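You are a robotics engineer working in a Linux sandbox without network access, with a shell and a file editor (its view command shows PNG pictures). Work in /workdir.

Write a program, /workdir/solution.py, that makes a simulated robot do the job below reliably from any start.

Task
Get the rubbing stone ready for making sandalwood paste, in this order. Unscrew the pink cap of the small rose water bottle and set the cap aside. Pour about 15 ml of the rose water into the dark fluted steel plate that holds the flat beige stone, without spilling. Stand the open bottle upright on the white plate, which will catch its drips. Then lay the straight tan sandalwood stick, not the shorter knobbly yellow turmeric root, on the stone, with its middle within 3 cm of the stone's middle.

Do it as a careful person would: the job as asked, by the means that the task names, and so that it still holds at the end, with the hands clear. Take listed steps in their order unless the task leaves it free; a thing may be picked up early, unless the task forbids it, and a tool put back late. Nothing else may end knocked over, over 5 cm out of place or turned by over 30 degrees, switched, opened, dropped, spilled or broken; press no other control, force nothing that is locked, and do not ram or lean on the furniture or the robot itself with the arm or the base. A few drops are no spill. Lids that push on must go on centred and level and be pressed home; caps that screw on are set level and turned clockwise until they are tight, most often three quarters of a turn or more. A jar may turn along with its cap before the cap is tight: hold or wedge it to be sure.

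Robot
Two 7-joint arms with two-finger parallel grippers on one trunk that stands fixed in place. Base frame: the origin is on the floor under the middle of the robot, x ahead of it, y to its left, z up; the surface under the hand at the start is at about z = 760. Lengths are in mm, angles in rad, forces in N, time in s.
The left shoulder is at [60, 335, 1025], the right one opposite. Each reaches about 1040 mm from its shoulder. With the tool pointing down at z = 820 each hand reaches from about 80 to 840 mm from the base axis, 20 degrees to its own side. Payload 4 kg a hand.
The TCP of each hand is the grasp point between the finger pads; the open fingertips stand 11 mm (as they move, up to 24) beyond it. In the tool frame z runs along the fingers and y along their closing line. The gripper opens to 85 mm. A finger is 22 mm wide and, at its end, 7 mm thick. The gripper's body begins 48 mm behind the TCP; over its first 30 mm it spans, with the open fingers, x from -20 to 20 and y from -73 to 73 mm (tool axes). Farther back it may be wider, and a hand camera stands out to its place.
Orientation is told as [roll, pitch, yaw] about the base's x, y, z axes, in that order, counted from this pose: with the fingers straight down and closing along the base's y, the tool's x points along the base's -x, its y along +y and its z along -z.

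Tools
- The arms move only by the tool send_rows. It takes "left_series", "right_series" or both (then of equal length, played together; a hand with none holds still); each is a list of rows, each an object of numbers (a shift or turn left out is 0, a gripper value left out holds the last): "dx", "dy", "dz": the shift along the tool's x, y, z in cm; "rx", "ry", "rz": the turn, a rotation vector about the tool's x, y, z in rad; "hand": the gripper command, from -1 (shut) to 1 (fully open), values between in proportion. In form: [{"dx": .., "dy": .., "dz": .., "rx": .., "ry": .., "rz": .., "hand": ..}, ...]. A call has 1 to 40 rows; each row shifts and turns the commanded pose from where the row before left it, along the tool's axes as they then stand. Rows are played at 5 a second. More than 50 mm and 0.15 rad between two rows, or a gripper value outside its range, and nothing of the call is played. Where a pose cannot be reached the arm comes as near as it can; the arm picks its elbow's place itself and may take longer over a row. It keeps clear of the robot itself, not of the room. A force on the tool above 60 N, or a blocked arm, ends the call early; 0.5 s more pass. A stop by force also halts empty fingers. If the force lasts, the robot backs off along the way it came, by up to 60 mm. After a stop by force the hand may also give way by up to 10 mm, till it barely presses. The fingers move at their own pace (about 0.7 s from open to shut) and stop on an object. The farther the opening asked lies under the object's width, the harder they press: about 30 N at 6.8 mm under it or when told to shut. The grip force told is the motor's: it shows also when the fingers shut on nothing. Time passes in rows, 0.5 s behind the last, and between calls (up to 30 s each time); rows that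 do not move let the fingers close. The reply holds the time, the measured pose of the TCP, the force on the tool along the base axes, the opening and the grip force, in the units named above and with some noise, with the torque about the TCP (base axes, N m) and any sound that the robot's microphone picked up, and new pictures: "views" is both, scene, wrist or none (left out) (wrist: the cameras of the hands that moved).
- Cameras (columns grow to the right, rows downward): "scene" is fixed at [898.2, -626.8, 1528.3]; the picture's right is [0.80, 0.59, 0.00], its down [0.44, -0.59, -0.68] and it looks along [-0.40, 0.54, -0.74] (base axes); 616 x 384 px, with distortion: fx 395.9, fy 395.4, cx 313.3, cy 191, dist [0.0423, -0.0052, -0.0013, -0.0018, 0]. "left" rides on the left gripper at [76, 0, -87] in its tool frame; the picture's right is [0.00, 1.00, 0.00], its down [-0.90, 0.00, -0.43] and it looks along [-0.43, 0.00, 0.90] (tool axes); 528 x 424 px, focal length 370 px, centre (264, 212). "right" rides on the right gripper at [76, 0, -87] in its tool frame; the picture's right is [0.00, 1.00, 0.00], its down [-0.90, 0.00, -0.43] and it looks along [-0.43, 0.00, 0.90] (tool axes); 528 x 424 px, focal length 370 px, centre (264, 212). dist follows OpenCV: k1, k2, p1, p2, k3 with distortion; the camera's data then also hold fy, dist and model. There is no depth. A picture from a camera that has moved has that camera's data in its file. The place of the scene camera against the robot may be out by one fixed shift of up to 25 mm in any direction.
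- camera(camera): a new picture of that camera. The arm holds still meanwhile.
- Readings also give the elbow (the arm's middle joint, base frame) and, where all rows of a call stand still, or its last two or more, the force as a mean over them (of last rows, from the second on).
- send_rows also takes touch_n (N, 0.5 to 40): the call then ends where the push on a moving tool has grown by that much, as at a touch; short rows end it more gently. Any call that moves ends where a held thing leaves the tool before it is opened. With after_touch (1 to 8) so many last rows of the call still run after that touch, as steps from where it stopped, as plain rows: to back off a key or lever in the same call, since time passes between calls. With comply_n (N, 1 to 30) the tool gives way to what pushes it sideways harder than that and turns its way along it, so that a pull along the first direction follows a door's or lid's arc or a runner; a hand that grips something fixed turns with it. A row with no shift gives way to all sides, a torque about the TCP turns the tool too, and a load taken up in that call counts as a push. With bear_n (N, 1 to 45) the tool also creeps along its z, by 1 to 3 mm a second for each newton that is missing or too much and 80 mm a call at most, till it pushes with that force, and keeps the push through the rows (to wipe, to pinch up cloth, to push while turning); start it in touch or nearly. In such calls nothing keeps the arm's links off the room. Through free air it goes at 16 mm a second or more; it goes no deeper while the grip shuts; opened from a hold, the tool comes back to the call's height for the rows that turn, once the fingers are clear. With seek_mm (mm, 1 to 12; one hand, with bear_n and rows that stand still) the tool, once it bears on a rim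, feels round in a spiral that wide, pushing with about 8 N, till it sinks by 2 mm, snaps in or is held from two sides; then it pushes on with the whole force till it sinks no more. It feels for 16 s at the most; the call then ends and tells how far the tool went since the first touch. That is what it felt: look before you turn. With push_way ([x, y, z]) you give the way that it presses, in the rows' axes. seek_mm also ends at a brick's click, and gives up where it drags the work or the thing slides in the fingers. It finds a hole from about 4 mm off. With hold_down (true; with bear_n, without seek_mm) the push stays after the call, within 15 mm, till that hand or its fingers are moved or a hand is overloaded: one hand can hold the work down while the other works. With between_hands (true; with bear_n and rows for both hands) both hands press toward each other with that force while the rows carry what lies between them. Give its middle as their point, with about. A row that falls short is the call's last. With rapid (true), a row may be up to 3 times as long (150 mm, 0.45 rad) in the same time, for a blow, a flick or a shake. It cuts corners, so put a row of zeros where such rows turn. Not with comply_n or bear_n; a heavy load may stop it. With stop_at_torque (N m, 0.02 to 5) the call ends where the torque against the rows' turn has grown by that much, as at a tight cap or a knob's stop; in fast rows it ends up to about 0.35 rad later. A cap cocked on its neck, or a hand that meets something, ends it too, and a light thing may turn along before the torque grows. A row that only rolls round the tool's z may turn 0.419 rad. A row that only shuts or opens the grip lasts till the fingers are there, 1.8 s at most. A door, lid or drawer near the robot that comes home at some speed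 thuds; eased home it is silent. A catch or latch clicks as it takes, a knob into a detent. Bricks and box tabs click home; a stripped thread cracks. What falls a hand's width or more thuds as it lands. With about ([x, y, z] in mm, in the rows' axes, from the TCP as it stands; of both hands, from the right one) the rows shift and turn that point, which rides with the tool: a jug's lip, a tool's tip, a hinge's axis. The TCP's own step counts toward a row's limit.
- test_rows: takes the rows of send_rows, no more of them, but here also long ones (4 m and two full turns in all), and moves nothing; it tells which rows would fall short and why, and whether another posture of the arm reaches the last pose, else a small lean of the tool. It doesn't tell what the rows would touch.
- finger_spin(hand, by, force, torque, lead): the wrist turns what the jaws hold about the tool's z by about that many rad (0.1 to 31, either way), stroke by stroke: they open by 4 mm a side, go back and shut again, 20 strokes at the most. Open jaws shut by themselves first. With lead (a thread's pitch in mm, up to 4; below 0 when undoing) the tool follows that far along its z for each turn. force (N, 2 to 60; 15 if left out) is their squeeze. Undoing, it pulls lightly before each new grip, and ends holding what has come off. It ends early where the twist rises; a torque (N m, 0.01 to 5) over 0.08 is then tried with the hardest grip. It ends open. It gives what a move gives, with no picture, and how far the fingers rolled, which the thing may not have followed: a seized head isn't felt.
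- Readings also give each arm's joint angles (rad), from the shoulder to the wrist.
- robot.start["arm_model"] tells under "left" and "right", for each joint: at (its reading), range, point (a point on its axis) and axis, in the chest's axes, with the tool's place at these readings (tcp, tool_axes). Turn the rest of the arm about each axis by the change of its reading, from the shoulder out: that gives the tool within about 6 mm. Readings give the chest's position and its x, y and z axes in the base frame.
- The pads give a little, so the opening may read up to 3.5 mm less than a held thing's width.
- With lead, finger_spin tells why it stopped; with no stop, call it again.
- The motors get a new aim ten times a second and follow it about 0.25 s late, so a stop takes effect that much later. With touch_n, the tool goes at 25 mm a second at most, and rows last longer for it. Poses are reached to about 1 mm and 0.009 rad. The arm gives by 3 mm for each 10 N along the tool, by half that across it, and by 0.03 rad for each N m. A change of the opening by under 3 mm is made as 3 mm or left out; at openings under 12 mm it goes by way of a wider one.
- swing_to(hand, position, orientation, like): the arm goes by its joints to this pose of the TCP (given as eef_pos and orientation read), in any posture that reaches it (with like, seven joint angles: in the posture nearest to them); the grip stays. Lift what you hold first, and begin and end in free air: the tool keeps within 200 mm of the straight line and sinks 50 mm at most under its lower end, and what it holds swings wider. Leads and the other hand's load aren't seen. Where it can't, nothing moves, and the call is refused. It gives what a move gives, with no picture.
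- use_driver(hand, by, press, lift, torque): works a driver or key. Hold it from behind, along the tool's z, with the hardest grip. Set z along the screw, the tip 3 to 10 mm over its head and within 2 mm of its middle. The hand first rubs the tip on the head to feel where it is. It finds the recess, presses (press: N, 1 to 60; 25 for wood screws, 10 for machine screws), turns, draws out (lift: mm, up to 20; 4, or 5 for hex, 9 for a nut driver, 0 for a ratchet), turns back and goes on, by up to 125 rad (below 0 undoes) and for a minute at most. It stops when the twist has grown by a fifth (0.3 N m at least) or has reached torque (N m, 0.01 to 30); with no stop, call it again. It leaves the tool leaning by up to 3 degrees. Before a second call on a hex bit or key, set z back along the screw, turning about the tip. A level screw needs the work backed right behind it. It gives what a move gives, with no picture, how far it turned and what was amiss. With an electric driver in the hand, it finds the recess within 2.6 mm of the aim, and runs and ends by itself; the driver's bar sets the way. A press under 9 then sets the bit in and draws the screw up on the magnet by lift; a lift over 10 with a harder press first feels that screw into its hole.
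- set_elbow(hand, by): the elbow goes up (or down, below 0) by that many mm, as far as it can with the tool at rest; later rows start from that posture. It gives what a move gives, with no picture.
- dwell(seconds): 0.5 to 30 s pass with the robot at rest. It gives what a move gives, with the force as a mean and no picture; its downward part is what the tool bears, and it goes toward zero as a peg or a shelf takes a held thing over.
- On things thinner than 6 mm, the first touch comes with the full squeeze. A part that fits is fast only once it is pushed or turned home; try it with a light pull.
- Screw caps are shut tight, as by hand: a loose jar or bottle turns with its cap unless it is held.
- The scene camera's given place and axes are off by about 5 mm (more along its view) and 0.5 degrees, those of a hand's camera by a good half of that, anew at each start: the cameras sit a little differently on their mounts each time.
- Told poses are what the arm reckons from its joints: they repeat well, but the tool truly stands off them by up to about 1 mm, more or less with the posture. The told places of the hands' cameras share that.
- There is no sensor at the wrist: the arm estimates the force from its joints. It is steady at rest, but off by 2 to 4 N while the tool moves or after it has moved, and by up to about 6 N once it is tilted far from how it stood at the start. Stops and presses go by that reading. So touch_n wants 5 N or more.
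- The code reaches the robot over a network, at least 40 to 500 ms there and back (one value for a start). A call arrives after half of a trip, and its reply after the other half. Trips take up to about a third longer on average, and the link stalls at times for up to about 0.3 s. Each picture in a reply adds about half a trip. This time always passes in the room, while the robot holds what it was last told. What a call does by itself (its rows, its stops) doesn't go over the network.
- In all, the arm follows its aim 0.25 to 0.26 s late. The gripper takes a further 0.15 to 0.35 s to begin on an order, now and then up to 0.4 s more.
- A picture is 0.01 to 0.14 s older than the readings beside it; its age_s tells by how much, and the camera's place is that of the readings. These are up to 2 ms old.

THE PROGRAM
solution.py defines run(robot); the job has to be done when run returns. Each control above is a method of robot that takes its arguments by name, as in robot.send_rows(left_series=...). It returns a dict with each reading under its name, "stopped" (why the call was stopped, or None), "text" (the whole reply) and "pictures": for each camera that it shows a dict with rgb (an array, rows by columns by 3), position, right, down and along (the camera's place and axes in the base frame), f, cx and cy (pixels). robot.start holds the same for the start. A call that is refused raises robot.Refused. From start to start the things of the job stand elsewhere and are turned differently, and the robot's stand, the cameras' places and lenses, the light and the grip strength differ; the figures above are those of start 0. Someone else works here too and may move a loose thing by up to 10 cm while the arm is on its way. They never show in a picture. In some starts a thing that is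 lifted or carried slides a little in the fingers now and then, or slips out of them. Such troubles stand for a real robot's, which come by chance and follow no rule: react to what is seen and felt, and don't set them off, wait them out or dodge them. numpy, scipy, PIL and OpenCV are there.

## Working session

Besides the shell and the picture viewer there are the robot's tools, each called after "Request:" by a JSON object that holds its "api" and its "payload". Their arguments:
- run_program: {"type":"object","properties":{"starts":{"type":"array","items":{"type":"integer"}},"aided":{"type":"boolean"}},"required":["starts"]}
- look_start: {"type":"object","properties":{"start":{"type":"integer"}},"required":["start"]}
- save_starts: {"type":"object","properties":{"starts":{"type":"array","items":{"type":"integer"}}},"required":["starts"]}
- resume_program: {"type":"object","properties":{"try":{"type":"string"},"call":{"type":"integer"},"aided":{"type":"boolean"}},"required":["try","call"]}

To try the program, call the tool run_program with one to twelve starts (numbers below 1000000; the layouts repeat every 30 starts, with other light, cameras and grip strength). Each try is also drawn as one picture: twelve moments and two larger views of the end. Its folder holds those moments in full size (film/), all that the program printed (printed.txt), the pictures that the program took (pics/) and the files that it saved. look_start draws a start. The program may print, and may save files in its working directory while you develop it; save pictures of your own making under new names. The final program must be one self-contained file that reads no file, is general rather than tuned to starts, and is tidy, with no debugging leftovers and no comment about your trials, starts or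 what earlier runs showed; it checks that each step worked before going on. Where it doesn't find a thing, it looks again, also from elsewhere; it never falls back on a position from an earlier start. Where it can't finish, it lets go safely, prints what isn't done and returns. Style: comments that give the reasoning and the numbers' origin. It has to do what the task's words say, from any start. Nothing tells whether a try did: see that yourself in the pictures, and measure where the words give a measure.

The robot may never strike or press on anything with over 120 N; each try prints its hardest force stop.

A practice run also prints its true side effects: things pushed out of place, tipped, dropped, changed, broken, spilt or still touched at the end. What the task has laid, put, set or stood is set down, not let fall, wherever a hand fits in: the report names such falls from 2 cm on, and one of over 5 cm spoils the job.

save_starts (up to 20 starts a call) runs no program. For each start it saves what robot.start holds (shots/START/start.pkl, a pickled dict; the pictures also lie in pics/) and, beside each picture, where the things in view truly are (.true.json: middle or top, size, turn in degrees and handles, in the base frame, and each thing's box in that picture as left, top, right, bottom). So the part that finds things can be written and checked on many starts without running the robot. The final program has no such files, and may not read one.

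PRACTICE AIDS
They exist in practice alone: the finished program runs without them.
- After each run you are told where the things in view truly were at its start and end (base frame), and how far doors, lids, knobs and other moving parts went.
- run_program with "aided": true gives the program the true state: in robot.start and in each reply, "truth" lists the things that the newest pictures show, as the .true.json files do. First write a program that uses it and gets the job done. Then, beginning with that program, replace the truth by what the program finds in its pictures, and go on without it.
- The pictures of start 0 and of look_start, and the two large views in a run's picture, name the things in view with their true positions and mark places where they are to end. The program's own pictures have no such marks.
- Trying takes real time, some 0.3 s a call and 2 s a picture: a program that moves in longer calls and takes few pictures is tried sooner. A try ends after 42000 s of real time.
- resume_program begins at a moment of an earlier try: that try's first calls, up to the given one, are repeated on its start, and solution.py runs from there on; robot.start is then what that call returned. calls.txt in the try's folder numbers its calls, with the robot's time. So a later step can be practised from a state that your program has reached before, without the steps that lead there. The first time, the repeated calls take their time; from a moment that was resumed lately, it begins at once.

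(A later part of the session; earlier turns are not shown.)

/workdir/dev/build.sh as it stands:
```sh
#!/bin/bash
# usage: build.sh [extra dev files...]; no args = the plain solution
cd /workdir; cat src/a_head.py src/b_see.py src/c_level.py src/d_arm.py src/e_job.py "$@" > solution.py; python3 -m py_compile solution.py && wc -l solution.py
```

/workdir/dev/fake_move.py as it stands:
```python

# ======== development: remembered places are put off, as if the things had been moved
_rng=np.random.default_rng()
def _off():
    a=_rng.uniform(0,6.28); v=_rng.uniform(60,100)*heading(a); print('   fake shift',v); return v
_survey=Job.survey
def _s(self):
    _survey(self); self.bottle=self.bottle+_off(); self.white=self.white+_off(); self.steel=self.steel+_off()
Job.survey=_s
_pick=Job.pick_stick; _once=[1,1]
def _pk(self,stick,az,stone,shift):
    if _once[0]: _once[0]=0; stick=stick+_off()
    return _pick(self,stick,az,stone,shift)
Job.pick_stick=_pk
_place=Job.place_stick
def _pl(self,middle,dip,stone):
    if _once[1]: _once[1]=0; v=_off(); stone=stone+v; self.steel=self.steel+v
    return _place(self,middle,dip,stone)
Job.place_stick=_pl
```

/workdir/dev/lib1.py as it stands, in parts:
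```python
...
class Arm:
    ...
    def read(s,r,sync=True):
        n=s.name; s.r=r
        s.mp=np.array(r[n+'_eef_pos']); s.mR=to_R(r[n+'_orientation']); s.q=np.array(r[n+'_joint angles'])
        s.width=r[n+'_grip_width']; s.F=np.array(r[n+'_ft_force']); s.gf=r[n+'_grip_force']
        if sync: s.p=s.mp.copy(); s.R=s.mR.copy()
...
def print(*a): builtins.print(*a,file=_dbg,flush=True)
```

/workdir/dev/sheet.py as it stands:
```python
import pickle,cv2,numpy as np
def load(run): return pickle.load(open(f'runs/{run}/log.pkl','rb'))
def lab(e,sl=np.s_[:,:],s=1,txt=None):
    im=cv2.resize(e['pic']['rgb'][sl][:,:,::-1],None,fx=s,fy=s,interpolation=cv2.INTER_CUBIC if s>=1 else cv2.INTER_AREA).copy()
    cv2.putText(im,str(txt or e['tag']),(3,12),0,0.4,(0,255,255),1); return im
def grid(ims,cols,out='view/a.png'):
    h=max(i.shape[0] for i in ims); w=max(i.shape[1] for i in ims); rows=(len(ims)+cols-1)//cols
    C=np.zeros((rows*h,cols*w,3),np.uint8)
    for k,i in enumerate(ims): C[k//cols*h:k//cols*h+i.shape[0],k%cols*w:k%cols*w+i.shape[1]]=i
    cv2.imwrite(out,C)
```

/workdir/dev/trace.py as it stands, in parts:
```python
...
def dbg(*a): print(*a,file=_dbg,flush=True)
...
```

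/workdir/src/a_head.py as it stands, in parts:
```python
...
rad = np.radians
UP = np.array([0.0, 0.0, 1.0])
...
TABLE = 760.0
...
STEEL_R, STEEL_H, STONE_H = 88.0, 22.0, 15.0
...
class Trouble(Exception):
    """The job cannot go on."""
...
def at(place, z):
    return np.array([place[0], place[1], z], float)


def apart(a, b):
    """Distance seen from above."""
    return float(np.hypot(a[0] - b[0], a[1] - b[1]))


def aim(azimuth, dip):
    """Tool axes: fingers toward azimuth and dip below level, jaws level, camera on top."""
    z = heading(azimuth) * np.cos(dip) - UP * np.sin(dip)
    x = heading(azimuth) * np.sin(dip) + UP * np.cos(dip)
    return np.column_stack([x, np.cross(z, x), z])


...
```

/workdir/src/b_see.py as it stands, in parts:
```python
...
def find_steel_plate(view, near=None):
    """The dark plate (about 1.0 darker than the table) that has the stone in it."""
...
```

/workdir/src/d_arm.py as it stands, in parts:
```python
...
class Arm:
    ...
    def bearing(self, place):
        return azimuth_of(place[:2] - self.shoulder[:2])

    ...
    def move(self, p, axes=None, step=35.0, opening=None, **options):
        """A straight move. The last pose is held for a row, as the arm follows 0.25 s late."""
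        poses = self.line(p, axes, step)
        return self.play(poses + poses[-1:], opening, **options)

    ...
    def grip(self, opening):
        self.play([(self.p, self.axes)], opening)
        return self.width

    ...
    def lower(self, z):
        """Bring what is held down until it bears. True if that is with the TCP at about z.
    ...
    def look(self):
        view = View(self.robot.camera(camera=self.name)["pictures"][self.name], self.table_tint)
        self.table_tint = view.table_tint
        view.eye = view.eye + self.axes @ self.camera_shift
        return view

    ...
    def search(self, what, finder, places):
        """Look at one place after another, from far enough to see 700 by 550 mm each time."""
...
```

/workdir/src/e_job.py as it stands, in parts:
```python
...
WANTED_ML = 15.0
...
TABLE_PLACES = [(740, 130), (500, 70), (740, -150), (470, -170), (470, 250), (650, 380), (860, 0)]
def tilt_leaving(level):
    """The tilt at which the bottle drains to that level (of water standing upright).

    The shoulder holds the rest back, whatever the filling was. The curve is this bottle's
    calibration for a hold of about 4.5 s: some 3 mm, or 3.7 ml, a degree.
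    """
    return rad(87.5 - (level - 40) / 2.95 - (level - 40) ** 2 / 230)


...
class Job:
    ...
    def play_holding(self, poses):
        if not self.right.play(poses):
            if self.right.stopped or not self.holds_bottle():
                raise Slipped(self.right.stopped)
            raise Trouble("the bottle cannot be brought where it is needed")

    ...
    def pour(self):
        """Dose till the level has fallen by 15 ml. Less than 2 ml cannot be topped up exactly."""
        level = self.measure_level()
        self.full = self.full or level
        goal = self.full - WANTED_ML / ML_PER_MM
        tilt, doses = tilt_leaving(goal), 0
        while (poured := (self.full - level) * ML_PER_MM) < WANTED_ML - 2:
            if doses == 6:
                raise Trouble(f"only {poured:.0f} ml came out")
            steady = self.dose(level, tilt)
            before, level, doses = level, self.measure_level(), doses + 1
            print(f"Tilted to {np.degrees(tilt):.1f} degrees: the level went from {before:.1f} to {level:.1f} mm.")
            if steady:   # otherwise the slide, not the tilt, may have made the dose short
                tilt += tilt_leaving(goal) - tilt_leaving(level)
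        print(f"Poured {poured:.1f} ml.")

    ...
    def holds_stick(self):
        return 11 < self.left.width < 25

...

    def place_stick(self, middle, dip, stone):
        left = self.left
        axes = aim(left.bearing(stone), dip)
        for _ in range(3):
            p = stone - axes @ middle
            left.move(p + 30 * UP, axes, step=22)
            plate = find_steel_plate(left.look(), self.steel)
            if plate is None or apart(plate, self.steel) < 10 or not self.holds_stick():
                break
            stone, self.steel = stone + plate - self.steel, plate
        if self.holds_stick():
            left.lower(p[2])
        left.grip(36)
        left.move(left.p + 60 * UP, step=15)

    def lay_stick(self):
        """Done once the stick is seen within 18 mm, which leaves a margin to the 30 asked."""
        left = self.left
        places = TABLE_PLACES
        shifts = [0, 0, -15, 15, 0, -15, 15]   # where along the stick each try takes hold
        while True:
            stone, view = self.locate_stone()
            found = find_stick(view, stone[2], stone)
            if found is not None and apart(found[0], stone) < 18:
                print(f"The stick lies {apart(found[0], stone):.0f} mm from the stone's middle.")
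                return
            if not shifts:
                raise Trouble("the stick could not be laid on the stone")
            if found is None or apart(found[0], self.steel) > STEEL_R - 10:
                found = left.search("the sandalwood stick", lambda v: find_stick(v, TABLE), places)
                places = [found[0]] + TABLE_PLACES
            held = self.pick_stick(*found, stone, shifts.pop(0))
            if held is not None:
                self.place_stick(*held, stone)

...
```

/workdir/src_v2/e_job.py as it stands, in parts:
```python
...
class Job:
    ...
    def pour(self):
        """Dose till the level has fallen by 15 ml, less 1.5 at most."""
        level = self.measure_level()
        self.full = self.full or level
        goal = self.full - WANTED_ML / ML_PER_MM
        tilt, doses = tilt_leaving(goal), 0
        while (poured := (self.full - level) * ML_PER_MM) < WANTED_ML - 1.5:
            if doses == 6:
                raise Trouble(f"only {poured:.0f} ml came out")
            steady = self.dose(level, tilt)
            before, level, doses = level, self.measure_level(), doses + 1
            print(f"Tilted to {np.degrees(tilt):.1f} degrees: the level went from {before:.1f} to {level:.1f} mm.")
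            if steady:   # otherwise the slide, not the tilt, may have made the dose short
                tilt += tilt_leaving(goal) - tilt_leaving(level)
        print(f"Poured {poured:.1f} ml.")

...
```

Request:
{"api": "run_program", "payload": {"starts": [60,62,63,64,65,66], "aided": true}}

```text
start 60: the program ran to its end; ended at 392 s after 166 calls; force stops 0; side effects: none; picture: runs/024_start60/film.png
truly, at the start (base frame, mm): rose water bottle middle [626.0, 113.0, 821.0], turned -29.0 degrees; fluted steel plate middle [775.0, 199.0, 771.0], turned -90.0 degrees; side plate middle [523.0, -346.0, 770.0], turned 84.0 degrees; sandalwood stick middle [845.0, 17.0, 768.0], turned 0.0 degrees; rubbing stone top [768.0, 191.0, 775.0], turned -90.0 degrees; lid middle [626.0, 113.0, 878.0], turned -29.0 degrees; face-pack spatula middle [745.0, -136.0, 764.0], turned 7.0 degrees; lid middle [800.0, -270.0, 800.0], turned -90.0 degrees; teaspoon middle [755.0, -185.0, 767.0], turned -4.0 degrees; rubbing stone middle [775.0, 192.0, 769.0], turned -90.0 degrees; small steel bowl middle [745.0, -55.0, 775.0], turned -90.0 degrees; almond middle [695.0, 414.0, 764.0], turned -50.0 degrees; little glass jar middle [800.0, -270.0, 781.0], turned -90.0 degrees; sponge middle [760.0, -430.0, 776.0]; almond middle [730.0, 478.0, 768.0], turned 105.0 degrees; wide steel bowl middle [745.0, 475.0, 776.0], turned -90.0 degrees
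truly, at the end (base frame, mm): rose water bottle middle [523.0, -349.0, 828.0], turned -56.0 degrees; fluted steel plate middle [775.0, 199.0, 771.0], turned -90.0 degrees; side plate middle [523.0, -346.0, 770.0], turned 84.0 degrees; sandalwood stick middle [773.0, 194.0, 783.0], turned -12.0 degrees; rubbing stone top [768.0, 191.0, 775.0], turned -90.0 degrees; lid middle [550.0, 401.0, 768.0], turned -150.0 degrees; wide steel bowl middle [745.0, 475.0, 776.0], turned -90.0 degrees; almond middle [695.0, 414.0, 764.0], turned -50.0 degrees; nutmeg middle [770.0, 620.0, 769.0], turned -70.0 degrees; turmeric root middle [865.0, 501.0, 767.0], turned -25.0 degrees; hand mirror middle [740.0, 800.0, 766.0], turned -82.0 degrees
truly, parts that move: dial turns from 0 (shut) to 355 (open) degrees: 0 at the start, 0 to 0 on the way, 0 at the end
   fake shift [ 61.5 -44.9   0. ]
   fake shift [-51.5 -77.    0. ]
   fake shift [89.5 11.   0. ]
Tilted to 85.9 degrees: the level went from 56.4 to 46.4 mm.
Tilted to 86.7 degrees: the level went from 46.4 to 41.7 mm.
Poured 18.5 ml.
   fake shift [ -7.  -96.5   0. ]
   fake shift [-88.1  12.8   0. ]
The stick lies 1 mm from the stone's middle.
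Done.

start 62: the program ran to its end; ended at 310 s after 153 calls; force stops 0; side effects: spilled 3 ml or g; something was spilt; picture: runs/024_start62/film.png
truly, at the start (base frame, mm): rose water bottle middle [497.0, -91.0, 821.0], turned -155.0 degrees; fluted steel plate middle [725.0, 199.0, 771.0], turned -90.0 degrees; side plate middle [435.0, -342.0, 770.0], turned -99.0 degrees; sandalwood stick middle [656.0, 23.0, 768.0], turned 0.0 degrees; rubbing stone top [718.0, 191.0, 775.0], turned -90.0 degrees; lid middle [497.0, -91.0, 878.0], turned -155.0 degrees; lid middle [750.0, -270.0, 800.0], turned -90.0 degrees; face-pack spatula middle [695.0, -136.0, 764.0], turned 7.0 degrees; teaspoon middle [705.0, -185.0, 767.0], turned -4.0 degrees; little glass jar middle [750.0, -270.0, 781.0], turned -90.0 degrees; sponge middle [710.0, -430.0, 776.0]; small steel bowl middle [695.0, -55.0, 775.0], turned -90.0 degrees; rubbing stone middle [725.0, 192.0, 769.0], turned -90.0 degrees
truly, at the end (base frame, mm): rose water bottle middle [435.0, -343.0, 828.0], turned -158.0 degrees; fluted steel plate middle [724.0, 200.0, 771.0], turned -89.0 degrees; side plate middle [435.0, -342.0, 770.0], turned -99.0 degrees; sandalwood stick middle [731.0, 190.0, 783.0], turned -13.0 degrees; rubbing stone top [717.0, 192.0, 775.0], turned -89.0 degrees; wide steel bowl middle [695.0, 475.0, 776.0], turned -90.0 degrees; almond middle [645.0, 414.0, 764.0], turned -50.0 degrees; lid middle [537.0, 400.0, 768.0], turned 77.0 degrees; nutmeg middle [720.0, 620.0, 769.0], turned -70.0 degrees; turmeric root middle [815.0, 500.0, 767.0], turned -25.0 degrees; hand mirror middle [690.0, 800.0, 766.0], turned -82.0 degrees; sponge middle [710.0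, -430.0, 776.0]; lid middle [750.0, -270.0, 800.0], turned -90.0 degrees
truly, parts that move: dial turns from 0 (shut) to 355 (open) degrees: 0 at the start, 0 to 0 on the way, 0 at the end
   fake shift [34.2 75.2  0. ]
   fake shift [ 59.  -58.7   0. ]
   fake shift [-1.  73.6  0. ]
Tilted to 89.4 degrees: the level went from 46.0 to 32.2 mm.
Poured 17.3 ml.
   fake shift [66.9 10.   0. ]
   fake shift [-57.9 -30.1   0. ]
The stick lies 8 mm from the stone's middle.
Done.

start 63: the program ran to its end; ended at 343 s after 155 calls; force stops 0; side effects: none; picture: runs/024_start63/film.png
truly, at the start (base frame, mm): rose water bottle middle [494.0, -25.0, 821.0], turned -76.0 degrees; fluted steel plate middle [775.0, 199.0, 771.0], turned -90.0 degrees; side plate middle [500.0, -291.0, 770.0], turned 114.0 degrees; sandalwood stick middle [866.0, 37.0, 768.0], turned 0.0 degrees; rubbing stone top [768.0, 191.0, 775.0], turned -90.0 degrees; lid middle [494.0, -25.0, 878.0], turned -76.0 degrees; face-pack spatula middle [745.0, -136.0, 764.0], turned 7.0 degrees; small steel bowl middle [745.0, -55.0, 775.0], turned -90.0 degrees; teaspoon middle [755.0, -185.0, 767.0], turned -4.0 degrees; lid middle [800.0, -270.0, 800.0], turned -90.0 degrees; little glass jar middle [800.0, -270.0, 781.0], turned -90.0 degrees; almond middle [695.0, 414.0, 764.0], turned -50.0 degrees; rubbing stone middle [775.0, 192.0, 769.0], turned -90.0 degrees; sponge middle [760.0, -430.0, 776.0]
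truly, at the end (base frame, mm): rose water bottle middle [500.0, -290.0, 828.0], turned -81.0 degrees; fluted steel plate middle [769.0, 194.0, 771.0], turned -97.0 degrees; side plate middle [500.0, -291.0, 770.0], turned 114.0 degrees; sandalwood stick middle [780.0, 197.0, 783.0], turned -12.0 degrees; rubbing stone top [760.0, 186.0, 775.0], turned -98.0 degrees; lid middle [549.0, 400.0, 768.0], turned 176.0 degrees; wide steel bowl middle [745.0, 475.0, 776.0], turned -90.0 degrees; almond middle [695.0, 414.0, 764.0], turned -50.0 degrees; nutmeg middle [770.0, 620.0, 769.0], turned -70.0 degrees; turmeric root middle [865.0, 500.0, 767.0], turned -25.0 degrees; hand mirror middle [740.0, 800.0, 766.0], turned -82.0 degrees
truly, parts that move: dial turns from 0 (shut) to 355 (open) degrees: 0 at the start, 0 to 0 on the way, 0 at the end
   fake shift [36.7 48.2  0. ]
   fake shift [89.3  8.1  0. ]
   fake shift [-50.6 -43.7   0. ]
Tilted to 85.9 degrees: the level went from 56.3 to 44.7 mm.
Poured 14.5 ml.
   fake shift [  6.8 -93.1   0. ]
   fake shift [-49.7  71.5   0. ]
The stick lies 17 mm from the stone's middle.
Done.

start 64: the program ran to its end; ended at 320 s after 169 calls; force stops 0; side effects: spilled 6 ml or g; something was spilt; picture: runs/024_start64/film.png
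truly, at the start (base frame, mm): rose water bottle middle [583.0, 72.0, 821.0], turned -12.0 degrees; fluted steel plate middle [775.0, 199.0, 771.0], turned -90.0 degrees; side plate middle [551.0, -345.0, 770.0], turned 16.0 degrees; sandalwood stick middle [822.0, 19.0, 768.0], turned 0.0 degrees; rubbing stone top [768.0, 191.0, 775.0], turned -90.0 degrees; lid middle [583.0, 72.0, 878.0], turned -12.0 degrees; face-pack spatula middle [745.0, -136.0, 764.0], turned 7.0 degrees; small steel bowl middle [745.0, -55.0, 775.0], turned -90.0 degrees; right table drawer middle [577.0, -115.0, 645.0], slid to 0.0 (shut 0.0, open 300.0); teaspoon middle [755.0, -185.0, 767.0], turned -4.0 degrees
truly, at the end (base frame, mm): rose water bottle middle [550.0, -346.0, 828.0], turned -35.0 degrees; fluted steel plate middle [771.0, 205.0, 771.0], turned -87.0 degrees; side plate middle [551.0, -345.0, 770.0], turned 16.0 degrees; sandalwood stick middle [773.0, 200.0, 784.0], turned -10.0 degrees; rubbing stone top [764.0, 197.0, 775.0], turned -87.0 degrees; lid middle [549.0, 400.0, 768.0], turned -131.0 degrees; wide steel bowl middle [745.0, 475.0, 776.0], turned -90.0 degrees; almond middle [695.0, 414.0, 764.0], turned -50.0 degrees; nutmeg middle [770.0, 620.0, 769.0], turned -70.0 degrees; turmeric root middle [865.0, 500.0, 767.0], turned -25.0 degrees; hand mirror middle [740.0, 800.0, 766.0], turned -82.0 degrees
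truly, parts that move: right table drawer slides from 0 (shut) to 300 (open) mm: 0 at the start, 0 to 0 on the way, 0 at the end; left table drawer slides from 0 (shut) to 300 (open) mm: 0 at the start, 0 to 0 on the way, 0 at the end; dial turns from 0 (shut) to 355 (open) degrees: 0 at the start, 0 to 0 on the way, 0 at the end
   fake shift [-37.3  52.4   0. ]
   fake shift [ 13.1 -73.3   0. ]
   fake shift [-16.9 -80.9   0. ]
Tilted to 88.6 degrees: the level went from 48.4 to 35.0 mm.
Poured 16.9 ml.
   fake shift [89.  16.2  0. ]
   fake shift [ 57.5 -81.5   0. ]
The stick lies 3 mm from the stone's middle.
Done.

start 65: the program ran to its end; ended at 326 s after 162 calls; force stops 0; side effects: none; picture: runs/024_start65/film.png
truly, at the start (base frame, mm): rose water bottle middle [492.0, -63.0, 821.0], turned 82.0 degrees; fluted steel plate middle [725.0, 149.0, 771.0], turned -90.0 degrees; side plate middle [441.0, -333.0, 770.0], turned 37.0 degrees; sandalwood stick middle [774.0, -32.0, 768.0], turned 0.0 degrees; rubbing stone top [718.0, 141.0, 775.0], turned -90.0 degrees; lid middle [492.0, -63.0, 878.0], turned 82.0 degrees; almond middle [645.0, 364.0, 764.0], turned -50.0 degrees; rubbing stone middle [725.0, 142.0, 769.0], turned -90.0 degrees; face-pack spatula middle [695.0, -186.0, 764.0], turned 7.0 degrees; small steel bowl middle [695.0, -105.0, 775.0], turned -90.0 degrees; lid middle [750.0, -320.0, 800.0], turned -90.0 degrees; teaspoon middle [705.0, -235.0, 767.0], turned -4.0 degrees; almond middle [680.0, 428.0, 768.0], turned 105.0 degrees; wide steel bowl middle [695.0, 425.0, 776.0], turned -90.0 degrees; little glass jar middle [750.0, -320.0, 781.0], turned -90.0 degrees; almond middle [650.0, 511.0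, 764.0], turned 30.0 degrees
truly, at the end (base frame, mm): rose water bottle middle [441.0, -334.0, 828.0], turned 83.0 degrees; fluted steel plate middle [726.0, 149.0, 771.0], turned -90.0 degrees; side plate middle [441.0, -333.0, 770.0], turned 37.0 degrees; sandalwood stick middle [732.0, 145.0, 783.0], turned -12.0 degrees; rubbing stone top [718.0, 141.0, 775.0], turned -90.0 degrees; wide steel bowl middle [695.0, 425.0, 776.0], turned -90.0 degrees; lid middle [539.0, 399.0, 768.0], turned -37.0 degrees; nutmeg middle [720.0, 570.0, 769.0], turned -70.0 degrees; almond middle [645.0, 364.0, 764.0], turned -50.0 degrees; hand mirror middle [690.0, 750.0, 766.0], turned -82.0 degrees; turmeric root middle [815.0, 450.0, 767.0], turned -25.0 degrees; sponge middle [710.0, -480.0, 776.0]; lid middle [750.0, -320.0, 800.0], turned -90.0 degrees
truly, parts that move: dial turns from 0 (shut) to 355 (open) degrees: 0 at the start, 0 to 0 on the way, 0 at the end
   fake shift [58.3 70.7  0. ]
   fake shift [ 75.2 -33.5   0. ]
   fake shift [-70.1  -9.7   0. ]
Tilted to 87.3 degrees: the level went from 52.6 to 39.8 mm.
Poured 16.1 ml.
   fake shift [-68.  -39.8   0. ]
   fake shift [-78.1  46.1   0. ]
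The stick lies 8 mm from the stone's middle.
Done.

start 66: the program ran to its end; ended at 353 s after 188 calls; force stops 0; side effects: none; picture: runs/024_start66/film.png
truly, at the start (base frame, mm): rose water bottle middle [495.0, 230.0, 821.0], turned 87.0 degrees; fluted steel plate middle [725.0, 199.0, 771.0], turned -90.0 degrees; side plate middle [409.0, -270.0, 770.0], turned -90.0 degrees; sandalwood stick middle [653.0, 17.0, 768.0], turned 0.0 degrees; rubbing stone top [718.0, 191.0, 775.0], turned -90.0 degrees; lid middle [495.0, 230.0, 878.0], turned 87.0 degrees; small steel bowl middle [695.0, -55.0, 775.0], turned -90.0 degrees; face-pack spatula middle [695.0, -136.0, 764.0], turned 7.0 degrees; teaspoon middle [705.0, -185.0, 767.0], turned -4.0 degrees
truly, at the end (base frame, mm): rose water bottle middle [408.0, -270.0, 828.0], turned 93.0 degrees; fluted steel plate middle [725.0, 207.0, 771.0], turned -91.0 degrees; side plate middle [409.0, -270.0, 770.0], turned -90.0 degrees; sandalwood stick middle [726.0, 214.0, 783.0], turned -11.0 degrees; rubbing stone top [717.0, 199.0, 775.0], turned -91.0 degrees; wide steel bowl middle [695.0, 475.0, 776.0], turned -90.0 degrees; lid middle [533.0, 416.0, 768.0], turned -1.0 degrees; almond middle [645.0, 414.0, 764.0], turned -50.0 degrees; nutmeg middle [720.0, 620.0, 769.0], turned -70.0 degrees; turmeric root middle [815.0, 500.0, 767.0], turned -25.0 degrees; hand mirror middle [690.0, 800.0, 766.0], turned -82.0 degrees; sponge middle [710.0, -430.0, 776.0]; rubbing stone middle [725.0, 200.0, 769.0], turned -91.0 degrees; lid middle [750.0, -270.0, 800.0], turned -90.0 degrees
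truly, parts that move: left table drawer slides from 0 (shut) to 300 (open) mm: 0 at the start, 0 to 0 on the way, 0 at the end; dial turns from 0 (shut) to 355 (open) degrees: 0 at the start, 0 to 0 on the way, 0 at the end
   fake shift [ 31.6 -52.8   0. ]
   fake shift [70.8 15.9  0. ]
   fake shift [-76.2 -61.6   0. ]
Tilted to 84.5 degrees: the level went from 60.1 to 50.1 mm.
Tilted to 85.3 degrees: the level went from 50.1 to 46.3 mm.
Poured 17.3 ml.
   fake shift [37.5 87.7  0. ]
   fake shift [-1.9 71.4  0. ]
The stick lies 14 mm from the stone's middle.
Done.
```

```bash
cd /workdir; for s in 62 64; do echo == $s; sed -n '/with_bottle\/lift/,/bring_to_white/p' runs/024_start$s/dbg.txt | grep -v "pic \|fit_ring" | cut -c1-150 | sed 's/ q \[.*//' | head -48; done; grep "TILT" runs/024*/dbg.txt | grep -E "n (13|18)$"
```

```text
== 62
 137.6 r lift/carry/play_holding ok [499.  -96.9 866.4] e [-0.3  0.2 -0.2] w 40.2 F [0.9, 0.0, -0.9]
 144.4 r measure_level/carry/play_holding ok [514.5 245.4 866.3] e [-0.2 -0.1 -0.2] w 40.2 F [0.0, -1.1, -0.9]
 148.4 r measure_level/carry/play_holding ok [507.5 225.3 871.7] e [0.2 0.1 0. ] w 40.2 F [-0.4, -0.3, -1.5]
          read_level -> 46.173280179664694
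 151.2 r measure_level/carry/play_holding ok [505.3 220.3 871.7] e [-0.2  0.1  0.4] w 40.2 F [0.5, 0.3, 0.7]
 154.7 r measure_level/carry/play_holding ok [511.9 237.5 869.3] e [-0.  -0.4 -0.2] w 40.2 F [-0.6, -0.6, -0.1]
          read_level -> 45.77031824803703
 158.6 l pour/dose/watch_steel_plate ok [ 600.9  455.1 1039.5] e [-1.1 -0.7  0.4] w 85.0 F [-3.2, 3.6, -3.0]
          find_steel_plate -> [719.3 204.6 782. ]
 164.0 r dose/carry/play_holding ok [679.  226.6 859.1] e [-0.  -0.4 -1.5] w 40.2 F [-0.6, 0.0, 0.7]
       TILT want 50.00 got 49.92 n 22
 167.5 r pour/dose/play_holding ok [670.  233.5 830.3] e [ 0.1 -0.1  0.2] w 40.2 F [-0.1, -1.3, -1.1]
       TILT want 75.32 got 75.39 n 12
 168.7 l pour/dose/watch_steel_plate ok [ 590.   390.  1038.7] e [-0.1  0.3 -0.4] w 85.0 F [-1.4, 2.0, -3.0]
          find_steel_plate -> [722.6 199.4 782. ]
 170.3 r dose/carry/play_holding ok [672.3 228.2 830.5] e [-1.2 -0.6  0.4] w 40.2 F [-0.1, -1.8, -0.4]
       TILT want 75.32 got 75.38 n 3
 173.9 r pour/dose/play_holding ok [673.4 229.8 833.4] e [1.2 0.1 0.1] w 40.2 F [-1.0, -1.1, 0.0]
       TILT want 88.57 got 88.60 n 13
 178.1 r pour/dose/play_holding ok [671.6 230.2 834. ] e [-0.6  0.5  0.1] w 40.2 F [-0.3, -1.8, -0.1]
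       TILT want 89.37 got 89.37 n 18
 180.4 r pour/dose/play_holding ok [675.4 227.5 838. ] e [-0.   0.2  0.3] w 40.2 F [0.3, 0.9, -0.1]
       TILT want 67.32 got 67.31 n 8
 183.4 r dose/carry/play_holding ok [682.7 221.8 860.4] e [ 0.2 -0.3 -0.2] w 40.2 F [1.5, 0.3, 0.2]
       TILT want 50.00 got 50.31 n 12
 189.8 r measure_level/carry/play_holding ok [506.6 174.2 865.4] e [ 0.4  0.  -1.1] w 40.2 F [0.1, -0.1, -0.5]
 193.5 r measure_level/carry/play_holding ok [498.6 153.6 871.8] e [-0.2 -0.3  0.1] w 40.2 F [-0.6, -0.1, 0.0]
          read_level -> 32.40797323991819
 196.1 r measure_level/carry/play_holding ok [496.6 149.  871.4] e [-0.4  0.1  0.1] w 40.2 F [0.6, -0.6, -0.2]
 199.6 r measure_level/carry/play_holding ok [504.  166.6 869.1] e [ 0.6  0.  -0.4] w 40.2 F [-0.6, -0.3, 0.4]
          read_level -> 31.988029878641115
 201.5 r lift/carry/play_holding ok [504.  166.6 869. ] e [ 0.   0.  -0.6] w 40.2 F [-0.6, -0.3, 0.1]
 206.3 l swing [ 600.4  520.1 1059.9]
 216.8 r bring_to_white_plate/carry/play_holding ok [ 403.9 -498.6  900.6] e [ 0.2  0.2 -0.5] w 40.2 F [0.4, 0.7, 0.0]
== 64
 132.7 r lift/carry/play_holding ok [581.4  68.6 867.5] e [ 0.1 -0.1  0. ] w 40.3 F [1.0, 1.1, -1.4]
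 135.3 r measure_level/carry/play_holding ok [545.7  95.9 866.9] e [-0.4  0.1 -0.5] w 40.3 F [0.5, 1.3, -1.1]
 138.9 r measure_level/carry/play_holding ok [539.3  75.7 872.5] e [ 0.5 -0.1  0.3] w 40.3 F [-0.8, -0.4, -1.0]
          read_level -> 48.482057916266484
 141.5 r measure_level/carry/play_holding ok [536.   70.8 871.2] e [-1.  -0.  -0.5] w 40.3 F [0.6, 0.1, -1.1]
 144.9 r measure_level/carry/play_holding ok [543.6  87.8 870.4] e [ 0.3 -0.5  0.1] w 40.3 F [0.4, 0.7, -2.2]
          read_level -> 48.28704219226489
 148.5 l pour/dose/watch_steel_plate ok [ 632.8  304.3 1038.3] e [ 0.1 -0.9 -0.8] w 85.1 F [2.9, 0.8, -1.3]
          find_steel_plate -> [774.1 200.5 782. ]
 154.0 r dose/carry/play_holding ok [736.6 224.2 860.8] e [ 0.3 -0.4  0.1] w 40.3 F [1.2, 0.2, -2.6]
       TILT want 50.00 got 49.67 n 23
 157.2 r pour/dose/play_holding ok [727.8 232.  830. ] e [ 0.2  0.6 -0. ] w 40.3 F [-0.4, 1.3, -1.7]
       TILT want 74.35 got 74.32 n 12
 158.6 l pour/dose/watch_steel_plate ok [ 644.6  386.4 1039.5] e [-0.3  0.8  0.4] w 85.1 F [3.3, 0.9, -1.0]
          find_steel_plate -> [774.1 201.5 782. ]
 160.1 r dose/carry/play_holding ok [727.7 232.1 830.3] e [ 0.1 -0.3  0.3] w 40.3 F [-0.8, 1.5, -1.5]
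       TILT want 74.35 got 74.76 n 3
 163.5 r pour/dose/play_holding ok [725.8 233.2 832.5] e [-0.3 -0.3 -0.3] w 40.3 F [0.9, 0.7, -1.4]
       TILT want 87.85 got 87.53 n 13
 167.7 r pour/dose/play_holding ok [725.5 233.6 833.9] e [-0.6  0.1  0.5] w 40.3 F [-0.2, 0.9, -2.6]
       TILT want 88.65 got 88.87 n 18
 169.9 r pour/dose/play_holding ok [729.6 231.3 839.3] e [-0.   0.5  0.2] w 40.3 F [-0.4, -0.1, -3.0]
       TILT want 66.35 got 66.37 n 8
 172.9 r dose/carry/play_holding ok [736.7 224.6 860.4] e [ 0.4 -1.  -0.3] w 40.3 F [1.7, 0.1, -0.8]
       TILT want 50.00 got 49.97 n 12
 179.3 r measure_level/carry/play_holding ok [557.9 178.4 867.8] e [-0.4  1.3  0.4] w 40.3 F [0.3, 0.7, -2.6]
 182.9 r measure_level/carry/play_holding ok [551.2 156.7 871.4] e [ 0.2 -0.4 -0.8] w 40.3 F [-0.3, 0.4, -1.9]
          read_level -> 35.05476532111364
 185.5 r measure_level/carry/play_holding ok [548.5 152.8 872. ] e [-0.7  0.6  0.3] w 40.3 F [1.2, 0.9, -1.9]
 188.9 r measure_level/carry/play_holding ok [556.2 169.1 870.2] e [ 0.7 -0.5 -0.1] w 40.3 F [-0.2, 0.7, -1.0]
          read_level -> 34.88321322456541
 190.5 r lift/carry/play_holding ok [556.2 169.1 870.1] e [ 0.   0.  -0.2] w 40.3 F [-0.2, 0.7, -1.0]
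 194.9 l swing [ 600.4  519.9 1060. ]
 205.2 r bring_to_white_plate/carry/play_holding ok [ 452.1 -485.6  901.8] e [0.5 0.2 0. ] w 40.3 F [1.0, 1.7, -2.2]
runs/024_start60/dbg.txt:       TILT want 85.10 got 85.15 n 13
runs/024_start60/dbg.txt:       TILT want 85.90 got 85.82 n 18
runs/024_start60/dbg.txt:       TILT want 85.86 got 85.94 n 13
runs/024_start60/dbg.txt:       TILT want 86.66 got 86.65 n 18
runs/024_start62/dbg.txt:       TILT want 88.57 got 88.60 n 13
runs/024_start62/dbg.txt:       TILT want 89.37 got 89.37 n 18
runs/024_start63/dbg.txt:       TILT want 85.14 got 84.75 n 13
runs/024_start63/dbg.txt:       TILT want 85.94 got 85.98 n 18
runs/024_start64/dbg.txt:       TILT want 87.85 got 87.53 n 13
runs/024_start64/dbg.txt:       TILT want 88.65 got 88.87 n 18
runs/024_start65/dbg.txt:       TILT want 86.47 got 86.38 n 13
runs/024_start65/dbg.txt:       TILT want 87.27 got 87.30 n 18
runs/024_start66/dbg.txt:       TILT want 83.66 got 83.65 n 13
runs/024_start66/dbg.txt:       TILT want 84.46 got 84.31 n 18
runs/024_start66/dbg.txt:       TILT want 84.50 got 84.78 n 13
runs/024_start66/dbg.txt:       TILT want 85.30 got 85.07 n 18
```

```bash
cd /workdir; for s in 62 63 64 66; do echo == $s; sed -n '/lay_stick\/place_stick/,$p' runs/024_start$s/dbg.txt | grep -v "pic " | cut -c1-150 | sed 's/ q \[.*//; s/lay_stick\///' | head -19; done
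```

```text
== 62
 274.1 l place_stick ok [665.2 163.9 829.5] e [-0.   0.1 -0.6] w 18.5 F [-1.4, 1.0, -1.8]
          find_steel_plate -> None
 275.9 l place_stick ok [664.6 163.5 815.1] e [-0.6 -0.4 -0. ] w 18.5 F [-0.9, 0.7, -0.7]
 277.8 l place_stick NO [665.2 163.4 806.5] e [ 0.6 -0.1 12.4] w 18.5 F [-0.1, 1.2, 1.7]
 279.2 l place_stick NO [665.  163.3 806.4] e [-0.2 -0.1 12.3] w 18.5 F [0.2, 1.6, 0.3]
 280.7 l place_stick ok [665.1 163.2 806.4] e [ 0.1 -0.1  0. ] w 36.0 F [0.6, 1.6, -0.1]
 282.4 l place_stick ok [664.7 164.1 866.1] e [-0.4  0.9 -0.3] w 36.0 F [-2.0, 1.2, -2.5]
 283.9 l locate_stone ok [640.2 175.5 948.6] e [ 0.9  0.3 -0.2] w 85.0 F [-2.2, 1.4, -2.5]
          find_steel_plate -> [726.2 197.4 782. ]
          find_stone -> [726.3 194.3 775. ]
          find_stick -> (array([667.9, 160.6, 775. ]), np.float64(-0.30315811695461375))
 285.7 l pick_stick ok [645.8 167.1 909.8] e [-0.3 -0.3 -0.4] w 50.0 F [-1.3, 1.2, -1.2]
          find_stick -> (array([666.9, 161.6, 775. ]), np.float64(-0.30694851311065346))
 287.3 l pick_stick ok [648.3 167.2 845.6] e [-0.4 -0.1  0.3] w 31.1 F [-0.4, 2.8, -1.9]
          find_stick -> (array([665.2, 162.2, 775. ]), np.float64(-0.30754675050371844))
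 288.8 l pick_stick ok [649.6 167.4 825.7] e [0.1 0.2 0.3] w 31.1 F [-1.1, 2.0, -1.4]
 290.9 l pick_stick ok [649.6 166.7 803.4] e [ 0.1 -0.5  3. ] w 31.1 F [-2.6, 1.3, 4.3]
 292.3 l pick_stick ok [650.1 164.4 804.6] e [ 0.5 -2.3  1.2] w 18.5 F [-2.8, 0.8, 4.4]
 293.9 l pick_stick ok [649.5 166.8 845.5] e [-0.6  2.4 -4.1] w 18.5 F [-0.3, 1.6, -3.1]
== 63
 300.7 l place_stick ok [715.4 266.6 830.7] e [-0.3 -0.2 -1.2] w 18.9 F [1.5, -0.7, 1.1]
          find_steel_plate -> None
 302.9 l place_stick ok [715.9 266.5 816.5] e [ 0.5 -0.1 -0.4] w 18.9 F [1.2, -1.0, 1.4]
 305.1 l place_stick NO [715.9 266.5 808.6] e [ 0.   0.  12.7] w 18.9 F [1.9, -0.6, 1.6]
 306.9 l place_stick NO [715.8 267.  808.5] e [-0.1  0.5 12.6] w 18.9 F [2.2, -1.0, 1.0]
 308.5 l place_stick ok [715.7 267.  808.3] e [-0.1  0.  -0.2] w 36.3 F [1.5, -0.1, 0.7]
 310.4 l place_stick ok [714.6 267.1 868.4] e [-1.1  0.1  0.1] w 36.3 F [1.5, -0.6, 1.4]
 312.0 l locate_stone ok [699.1 272.8 949. ] e [ 0.8 -0.2  0.2] w 85.2 F [1.4, -0.3, 0.0]
          find_steel_plate -> [777.5 199.1 782. ]
          find_stone -> [773.4 198.7 775. ]
          find_stick -> (array([732.4, 259.6, 775. ]), np.float64(0.03621456522711883))
 314.5 l pick_stick ok [709.8 258.4 910.4] e [ 0.2 -0.4  0.2] w 49.9 F [1.2, -1.0, 1.3]
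          find_stick -> (array([732.4, 260.5, 775. ]), np.float64(0.0364478602178189))
 316.5 l pick_stick ok [712.8 260.9 845. ] e [-0.6  1.1 -0.3] w 31.3 F [-0.2, -1.5, 1.2]
          find_stick -> (array([730.7, 260.8, 775. ]), np.float64(0.06419983440753256))
 318.4 l pick_stick ok [714.3 258.8 825.3] e [ 0.1 -0.9 -0.1] w 31.3 F [0.4, -0.5, 1.4]
 320.5 l pick_stick ok [714.5 259.8 800.6] e [0.3 0.1 0.2] w 31.3 F [1.7, -0.5, 2.3]
 321.9 l pick_stick ok [715.6 260.3 803.4] e [1.1 0.5 2.8] w 18.3 F [2.0, 0.3, 6.4]
 323.8 l pick_stick ok [715.  260.  845.2] e [-0.6 -0.3 -3.2] w 18.3 F [0.1, -0.5, 1.3]
== 64
 259.1 l place_stick ok [824.7 115.3 832.6] e [0.5 0.1 0.3] w 18.6 F [1.8, 0.5, 0.2]
          find_steel_plate -> None
 260.7 l place_stick ok [824.3 115.4 817. ] e [-0.4  0.1 -0.3] w 18.6 F [2.7, 0.3, -0.1]
 263.0 l place_stick NO [824.7 115.1 806.9] e [ 0.4 -0.3 10.6] w 18.6 F [2.0, -0.6, -0.7]
 264.8 l place_stick NO [825.8 115.1 805.2] e [1.1 0.  8.9] w 18.6 F [3.2, -1.0, 0.3]
 266.0 l place_stick ok [824.4 115.1 805.3] e [-1.4  0.   0.1] w 36.5 F [2.2, -1.0, -0.3]
 267.6 l place_stick ok [824.  115.6 865.3] e [-0.4  0.5  0. ] w 36.5 F [1.9, -0.3, 0.7]
 269.0 l locate_stone ok [803.8 126.  949.2] e [-0.5 -0.2  0.4] w 85.1 F [1.5, 1.2, -0.7]
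          find_steel_plate -> [776.4 201.7 782. ]
          find_stone -> [773.  197.9 775. ]
          find_stick -> (array([828.6,  98.6, 775. ]), np.float64(-0.05709535484829449))
 271.5 l lay_stick ok [ 763.4   44.2 1136.3] e [ 0.2 -0.3 -0.2] w 85.1 F [3.0, 0.5, -0.2]
          find_stick -> (array([828.5,  98.2, 760. ]), np.float64(-0.06664548182296093))
 274.9 l swing [ 599.7  520.2 1060.4]
 278.5 l pick_stick ok [782.2 100.9 894.1] e [ 0.7 -0.4  0.1] w 50.2 F [2.3, 0.5, 0.6]
          find_stick -> (array([828. ,  97.6, 760. ]), np.float64(-0.06108118704207488))
 280.0 l pick_stick ok [796.2  99.6 830.1] e [ 0.3  0.1 -0.6] w 31.2 F [0.9, -0.3, 0.2]
          find_stick -> (array([827.9,  97.6, 760. ]), np.float64(-0.05972261377289083))
 281.4 l pick_stick ok [806.3  98.5 812. ] e [ 0.1 -0.4  0.1] w 31.2 F [2.3, 0.9, -0.4]
== 66
 307.8 l place_stick ok [721.1 263.6 830.4] e [-0.5 -0.5 -0.7] w 18.4 F [0.4, 0.5, 1.4]
          find_steel_plate -> None
 309.4 l place_stick ok [721.  263.9 816.5] e [-0.1  0.3  0.4] w 18.4 F [0.6, -1.1, 2.0]
 311.4 l place_stick NO [720.8 263.8 806.1] e [-0.2 -0.1 11. ] w 18.4 F [0.2, 0.0, 0.8]
 313.2 l place_stick NO [721.6 263.2 803. ] e [ 0.8 -0.6  7.9] w 18.4 F [1.0, 0.0, 3.1]
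 314.6 l place_stick ok [721.  264.  803.7] e [-0.6  0.8  0.7] w 36.0 F [1.1, -0.6, 3.7]
 316.2 l place_stick ok [721.1 264.  863.2] e [ 0.1  0.  -0.5] w 36.4 F [1.5, 0.1, 0.8]
 318.1 l locate_stone ok [694.3 272.6 948.4] e [ 0.5 -0.1 -0.4] w 85.2 F [0.7, -0.3, 0.0]
          find_steel_plate -> [725.7 206.3 782. ]
          find_stone -> [724.4 207.8 775. ]
          find_stick -> (array([720.8, 266.6, 775. ]), np.float64(-0.051401298536334815))
 319.7 l pick_stick ok [698.  267.4 910.9] e [-0.  -0.4  0.7] w 50.4 F [-0.5, 1.9, 1.5]
          find_stick -> (array([721.2, 266.9, 775. ]), np.float64(-0.0817509801581842))
 321.1 l pick_stick ok [702.1 268.6 844.8] e [-0.1  0.1 -0.5] w 31.2 F [0.1, -0.8, 0.7]
          find_stick -> (array([721.7, 266.7, 775. ]), np.float64(-0.08297687802822803))
 322.6 l pick_stick ok [704.7 268.1 825.3] e [-0.6  0.  -0.1] w 31.2 F [0.0, -0.4, 2.9]
 324.4 l pick_stick ok [705.4 268.2 805.4] e [0.1 0.1 5. ] w 31.6 F [-2.6, -0.1, 9.4]
 325.1 l pick_stick ok [705.6 268.3 805.4] e [0.2 0.1 0. ] w 31.6 F [-2.6, -0.1, 9.5]
 326.3 l pick_stick ok [705.6 268.5 860.3] e [ 0.   0.2 -5.1] w 31.2 F [0.4, 0.7, 2.2]
```

```bash
cd /workdir; python - <<'E'
import glob,re,numpy as np,pickle
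for d in sorted(glob.glob('runs/02[34]*')):
    t=open(d+'/dbg.txt').read(); p=open(d+'/printed.txt').read()
    ds=re.findall(r'Tilted to ([\d.]+) degrees: the level went from ([\d.]+) to ([\d.]+)',p)
    m=re.findall(r'([\d.]+) r pour/dose/play_holding.*\n +TILT want ([\d.]+) got ([\d.]+) n 13\n *([\d.]+) r .*\n +TILT want ([\d.]+) got ([\d.]+) n 18\n *([\d.]+) r',t)
    rings=re.findall(r'fit_ring -> \[([^\]]*)\]',t)
    w=re.search(r'measure_level.* w ([\d.]+)',t)[1]
    for (a,b,c),x in zip(ds,m):
        x=list(map(float,x)); L=np.linspace(20,70,501); T=87.5-(L-40)/2.95-(L-40)**2/230
        pred=np.interp(-x[5],-T,L)
        print(d[5:],'tilt %.2f first %.2f'%(x[5],x[2]-x[5]),'from',b,'to',c,'res %+.1f'%(float(c)-pred),'hold %.1f back %.1f'%(x[3]-x[0],x[6]-x[3]),'w',w,rings[-3])
L=pickle.load(open('runs/024_start60/log.pkl','rb'))
print([t for t in L[20]['truth'] if 'rose' in t['name'] or 'fluted' in t['name']])
E
python - <<'E'
import sys; sys.path.insert(0,'/workdir/dev')
import os; os.chdir('/workdir')
from sheet import *
ims=[]
for r in('024_start62','024_start64'):
    L=load(r); idx=[i for i,e in enumerate(L) if e['tag'].endswith('locate_stone')][:3]
    ims+=[lab(L[i],np.s_[20:400,60:470],s=.9,txt=f'{r} {i}') for i in idx]
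grid(ims,3)
E
```

```text
023_start38 tilt 85.16 first -1.12 from 60.3 to 46.5 res +0.1 hold 4.3 back 2.4 w 40.9  0.7 -8.6 80.6 39.8
023_start40 tilt 86.68 first -0.94 from 54.8 to 42.7 res +0.4 hold 4.2 back 2.4 w 41.4 -3.  -4.6 87.8 40.2
023_start41 tilt 87.76 first -1.75 from 52.4 to 40.4 res +1.2 hold 4.3 back 2.3 w 40.3 -2.7 -6.  91.5 39.2
023_start43 tilt 86.50 first -1.09 from 55.6 to 43.6 res +0.8 hold 4.2 back 2.2 w 40.5  0.6 -2.7 81.8 39.5
023_start45 tilt 85.90 first -0.97 from 57.8 to 44.9 res +0.4 hold 4.3 back 2.3 w 41.6 -3.5 -4.2 85.7 39.3
023_start47 tilt 85.85 first -1.18 from 58.0 to 44.4 res -0.2 hold 4.3 back 2.3 w 41.6  1.6 -2.  85.2 41.3
023_start48 tilt 88.95 first -0.58 from 46.2 to 34.7 res -0.8 hold 4.4 back 2.4 w 41.2  0.5 -4.2 80.4 40.1
023_start49 tilt 87.94 first -1.18 from 50.8 to 38.7 res +0.0 hold 4.2 back 2.2 w 41.2 -1.6 -2.7 85.5 38.9
024_start60 tilt 85.82 first -0.67 from 56.4 to 46.4 res +1.7 hold 4.5 back 2.5 w 41.2 -0.7 -3.6 92.9 39.9
024_start60 tilt 86.65 first -0.71 from 46.4 to 41.7 res -0.7 hold 4.6 back 2.5 w 41.2 -0.7 -3.6 92.9 39.9
024_start62 tilt 89.37 first -0.77 from 46.0 to 32.2 res -1.8 hold 4.2 back 2.3 w 40.2  3.2 -5.7 86.4 39.8
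024_start63 tilt 85.98 first -1.23 from 56.3 to 44.7 res +0.4 hold 4.4 back 2.5 w 41.2 -2.6 -4.8 82.5 39.6
024_start64 tilt 88.87 first -1.34 from 48.4 to 35.0 res -0.7 hold 4.2 back 2.2 w 40.3  0.6 -4.5 87.7 39.8
024_start65 tilt 87.30 first -0.92 from 52.6 to 39.8 res -0.8 hold 4.3 back 2.4 w 40.7  0.7  3.7 84.1 41.9
024_start66 tilt 84.31 first -0.66 from 60.1 to 50.1 res +1.6 hold 4.2 back 2.4 w 41.2  1.3 -6.1 82.2 39.1
024_start66 tilt 85.07 first -0.29 from 50.1 to 46.3 res -0.3 hold 4.2 back 2.2 w 41.2  1.3 -6.1 82.2 39.1
[{'name': 'rose water bottle', 'centre': [737.0, 232.0, 858.0], 'size': [42.0, 42.0, 123.0], 'yaw': -74.0, 'tilt': 50, 'foot_top_z': [796.0, 919.0]}, {'name': 'fluted steel plate', 'centre': [775.0, 199.0, 771.0], 'size': [181.0, 181.0, 22.0], 'yaw': -90.0, 'tilt': 0, 'foot_top_z': [760.0, 782.0]}]
```

View /workdir/view/a.png

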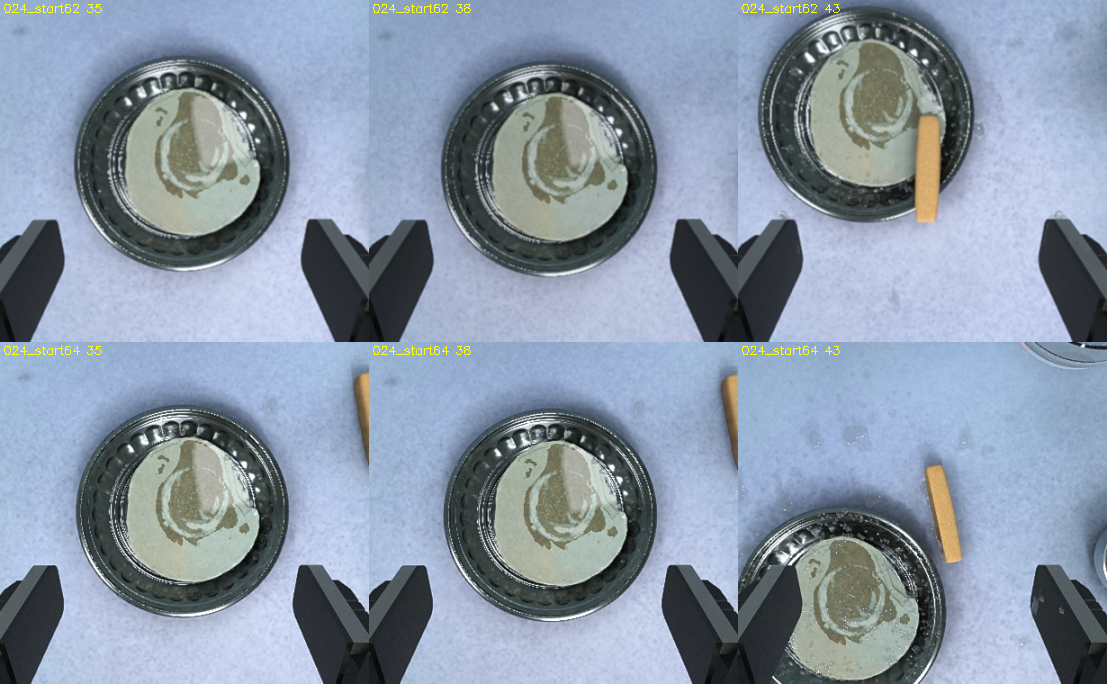

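```bash
cd /workdir; python - <<'E'
import numpy as np
D=np.array([(85.16,46.5),(86.68,42.7),(87.76,40.4),(86.5,43.6),(85.9,44.9),(85.85,44.4),(88.95,34.7),(87.94,38.7),(85.82,46.4),(89.37,32.2),(85.98,44.7),(88.87,35.0),(87.3,39.8),(84.31,50.1)])
for n in(1,2):
    c=np.polyfit(D[:,1]-40,D[:,0],n); r=D[:,0]-np.polyval(c,D[:,1]-40); print(c,1/c[:-1],(r*3.3).round(1),r.std()*3.3)
def sub(path, old, new):
    t=open(path).read(); assert t.count(old)==1,(old,t.count(old)); open(path,'w').write(t.replace(old,new))
E='src/e_job.py'
t=open(E).read()
a=t.index('    def place_stick('); b=t.index('    def lay_stick(')
t=t[:a]+'''    def place_stick(self, middle, dip, stone):
        """The plate has to be seen under the stick, as a push on its rim flicks the water out."""
        left = self.left
        high = 30
        for _ in range(5):
            axes = aim(left.bearing(stone), dip)
            p = stone - axes @ middle
            left.move(p + high * UP, axes, step=22)
            plate = find_steel_plate(left.look(), self.steel)
            if not self.holds_stick():
                break
            if plate is None:
                high = min(high + 110, 250)
            elif apart(plate, self.steel) > 12:
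                stone, self.steel, high = stone + plate - self.steel, plate, 30
            else:
                left.lower(p[2])
                break
        else:
            raise Trouble("the steel plate is not seen under the stick")
        left.grip(36)
        left.move(left.p + 60 * UP, step=15)

'''+t[b:]
open(E,'w').write(t)
sub(E,'''                places = [found[0]] + TABLE_PLACES
''','''                places = [found[0]] + TABLE_PLACES
            elif apart(found[0], stone) > 35:   # partly on the rim, which the fingers must not press
                found = at(found[0], TABLE + STEEL_H), found[1]
''')
sub(E,'by 15 ml. Less than 2 ml cannot be topped up exactly."""','by 15 ml, less 1.5 at most."""')
sub(E,'< WANTED_ML - 2:','< WANTED_ML - 1.5:')
sub(E,'''            if steady:   # otherwise the slide, not the tilt, may have made the dose short
                tilt += tilt_leaving(goal) - tilt_leaving(level)
''','''            # One short dose is mostly chance or a slide's doing, so its tilt is tried once more.
            if steady and doses > 1:
                tilt += 0.7 * (tilt_leaving(goal) - tilt_leaving(level))
''')
E
```

```text
[-0.29243311 87.38840271] [-3.41958542] [-1.1  0.3  1.6  0.5 -0.2 -0.8  0.   0.6  1.  -1.  -0.1  0.1 -0.5 -0.4] 0.7356866572853151
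[-3.86378477e-03 -2.86572110e-01  8.74850505e+01] [-258.81358793   -3.4895231 ] [-1.  -0.   1.3  0.3 -0.3 -1.   0.2  0.3  1.1 -0.4 -0.2  0.2 -0.8  0.4] 0.6593614315960595
```

```bash
cd /workdir; python - <<'E'
def sub(path, old, new):
    t=open(path).read(); assert t.count(old)==1,(old,t.count(old)); open(path,'w').write(t.replace(old,new))
sub('src/e_job.py','''    The shoulder holds the rest back, whatever the filling was. The curve is this bottle's
    calibration for a hold of about 4.5 s: some 3 mm, or 3.7 ml, a degree.
    """
    return rad(87.5 - (level - 40) / 2.95 - (level - 40) ** 2 / 230)''','''    The shoulder holds the rest back, whatever the filling was. This is the bottle's
    calibration for a hold of 4 to 5 s, good to 1 ml; its shape gives the same 3.4 mm a degree.
    """
    return rad(87.4 - (level - 40) / 3.4)''')
E
dev/build.sh dev/trace.py dev/fake_move.py
```

```text
1289 solution.py
```

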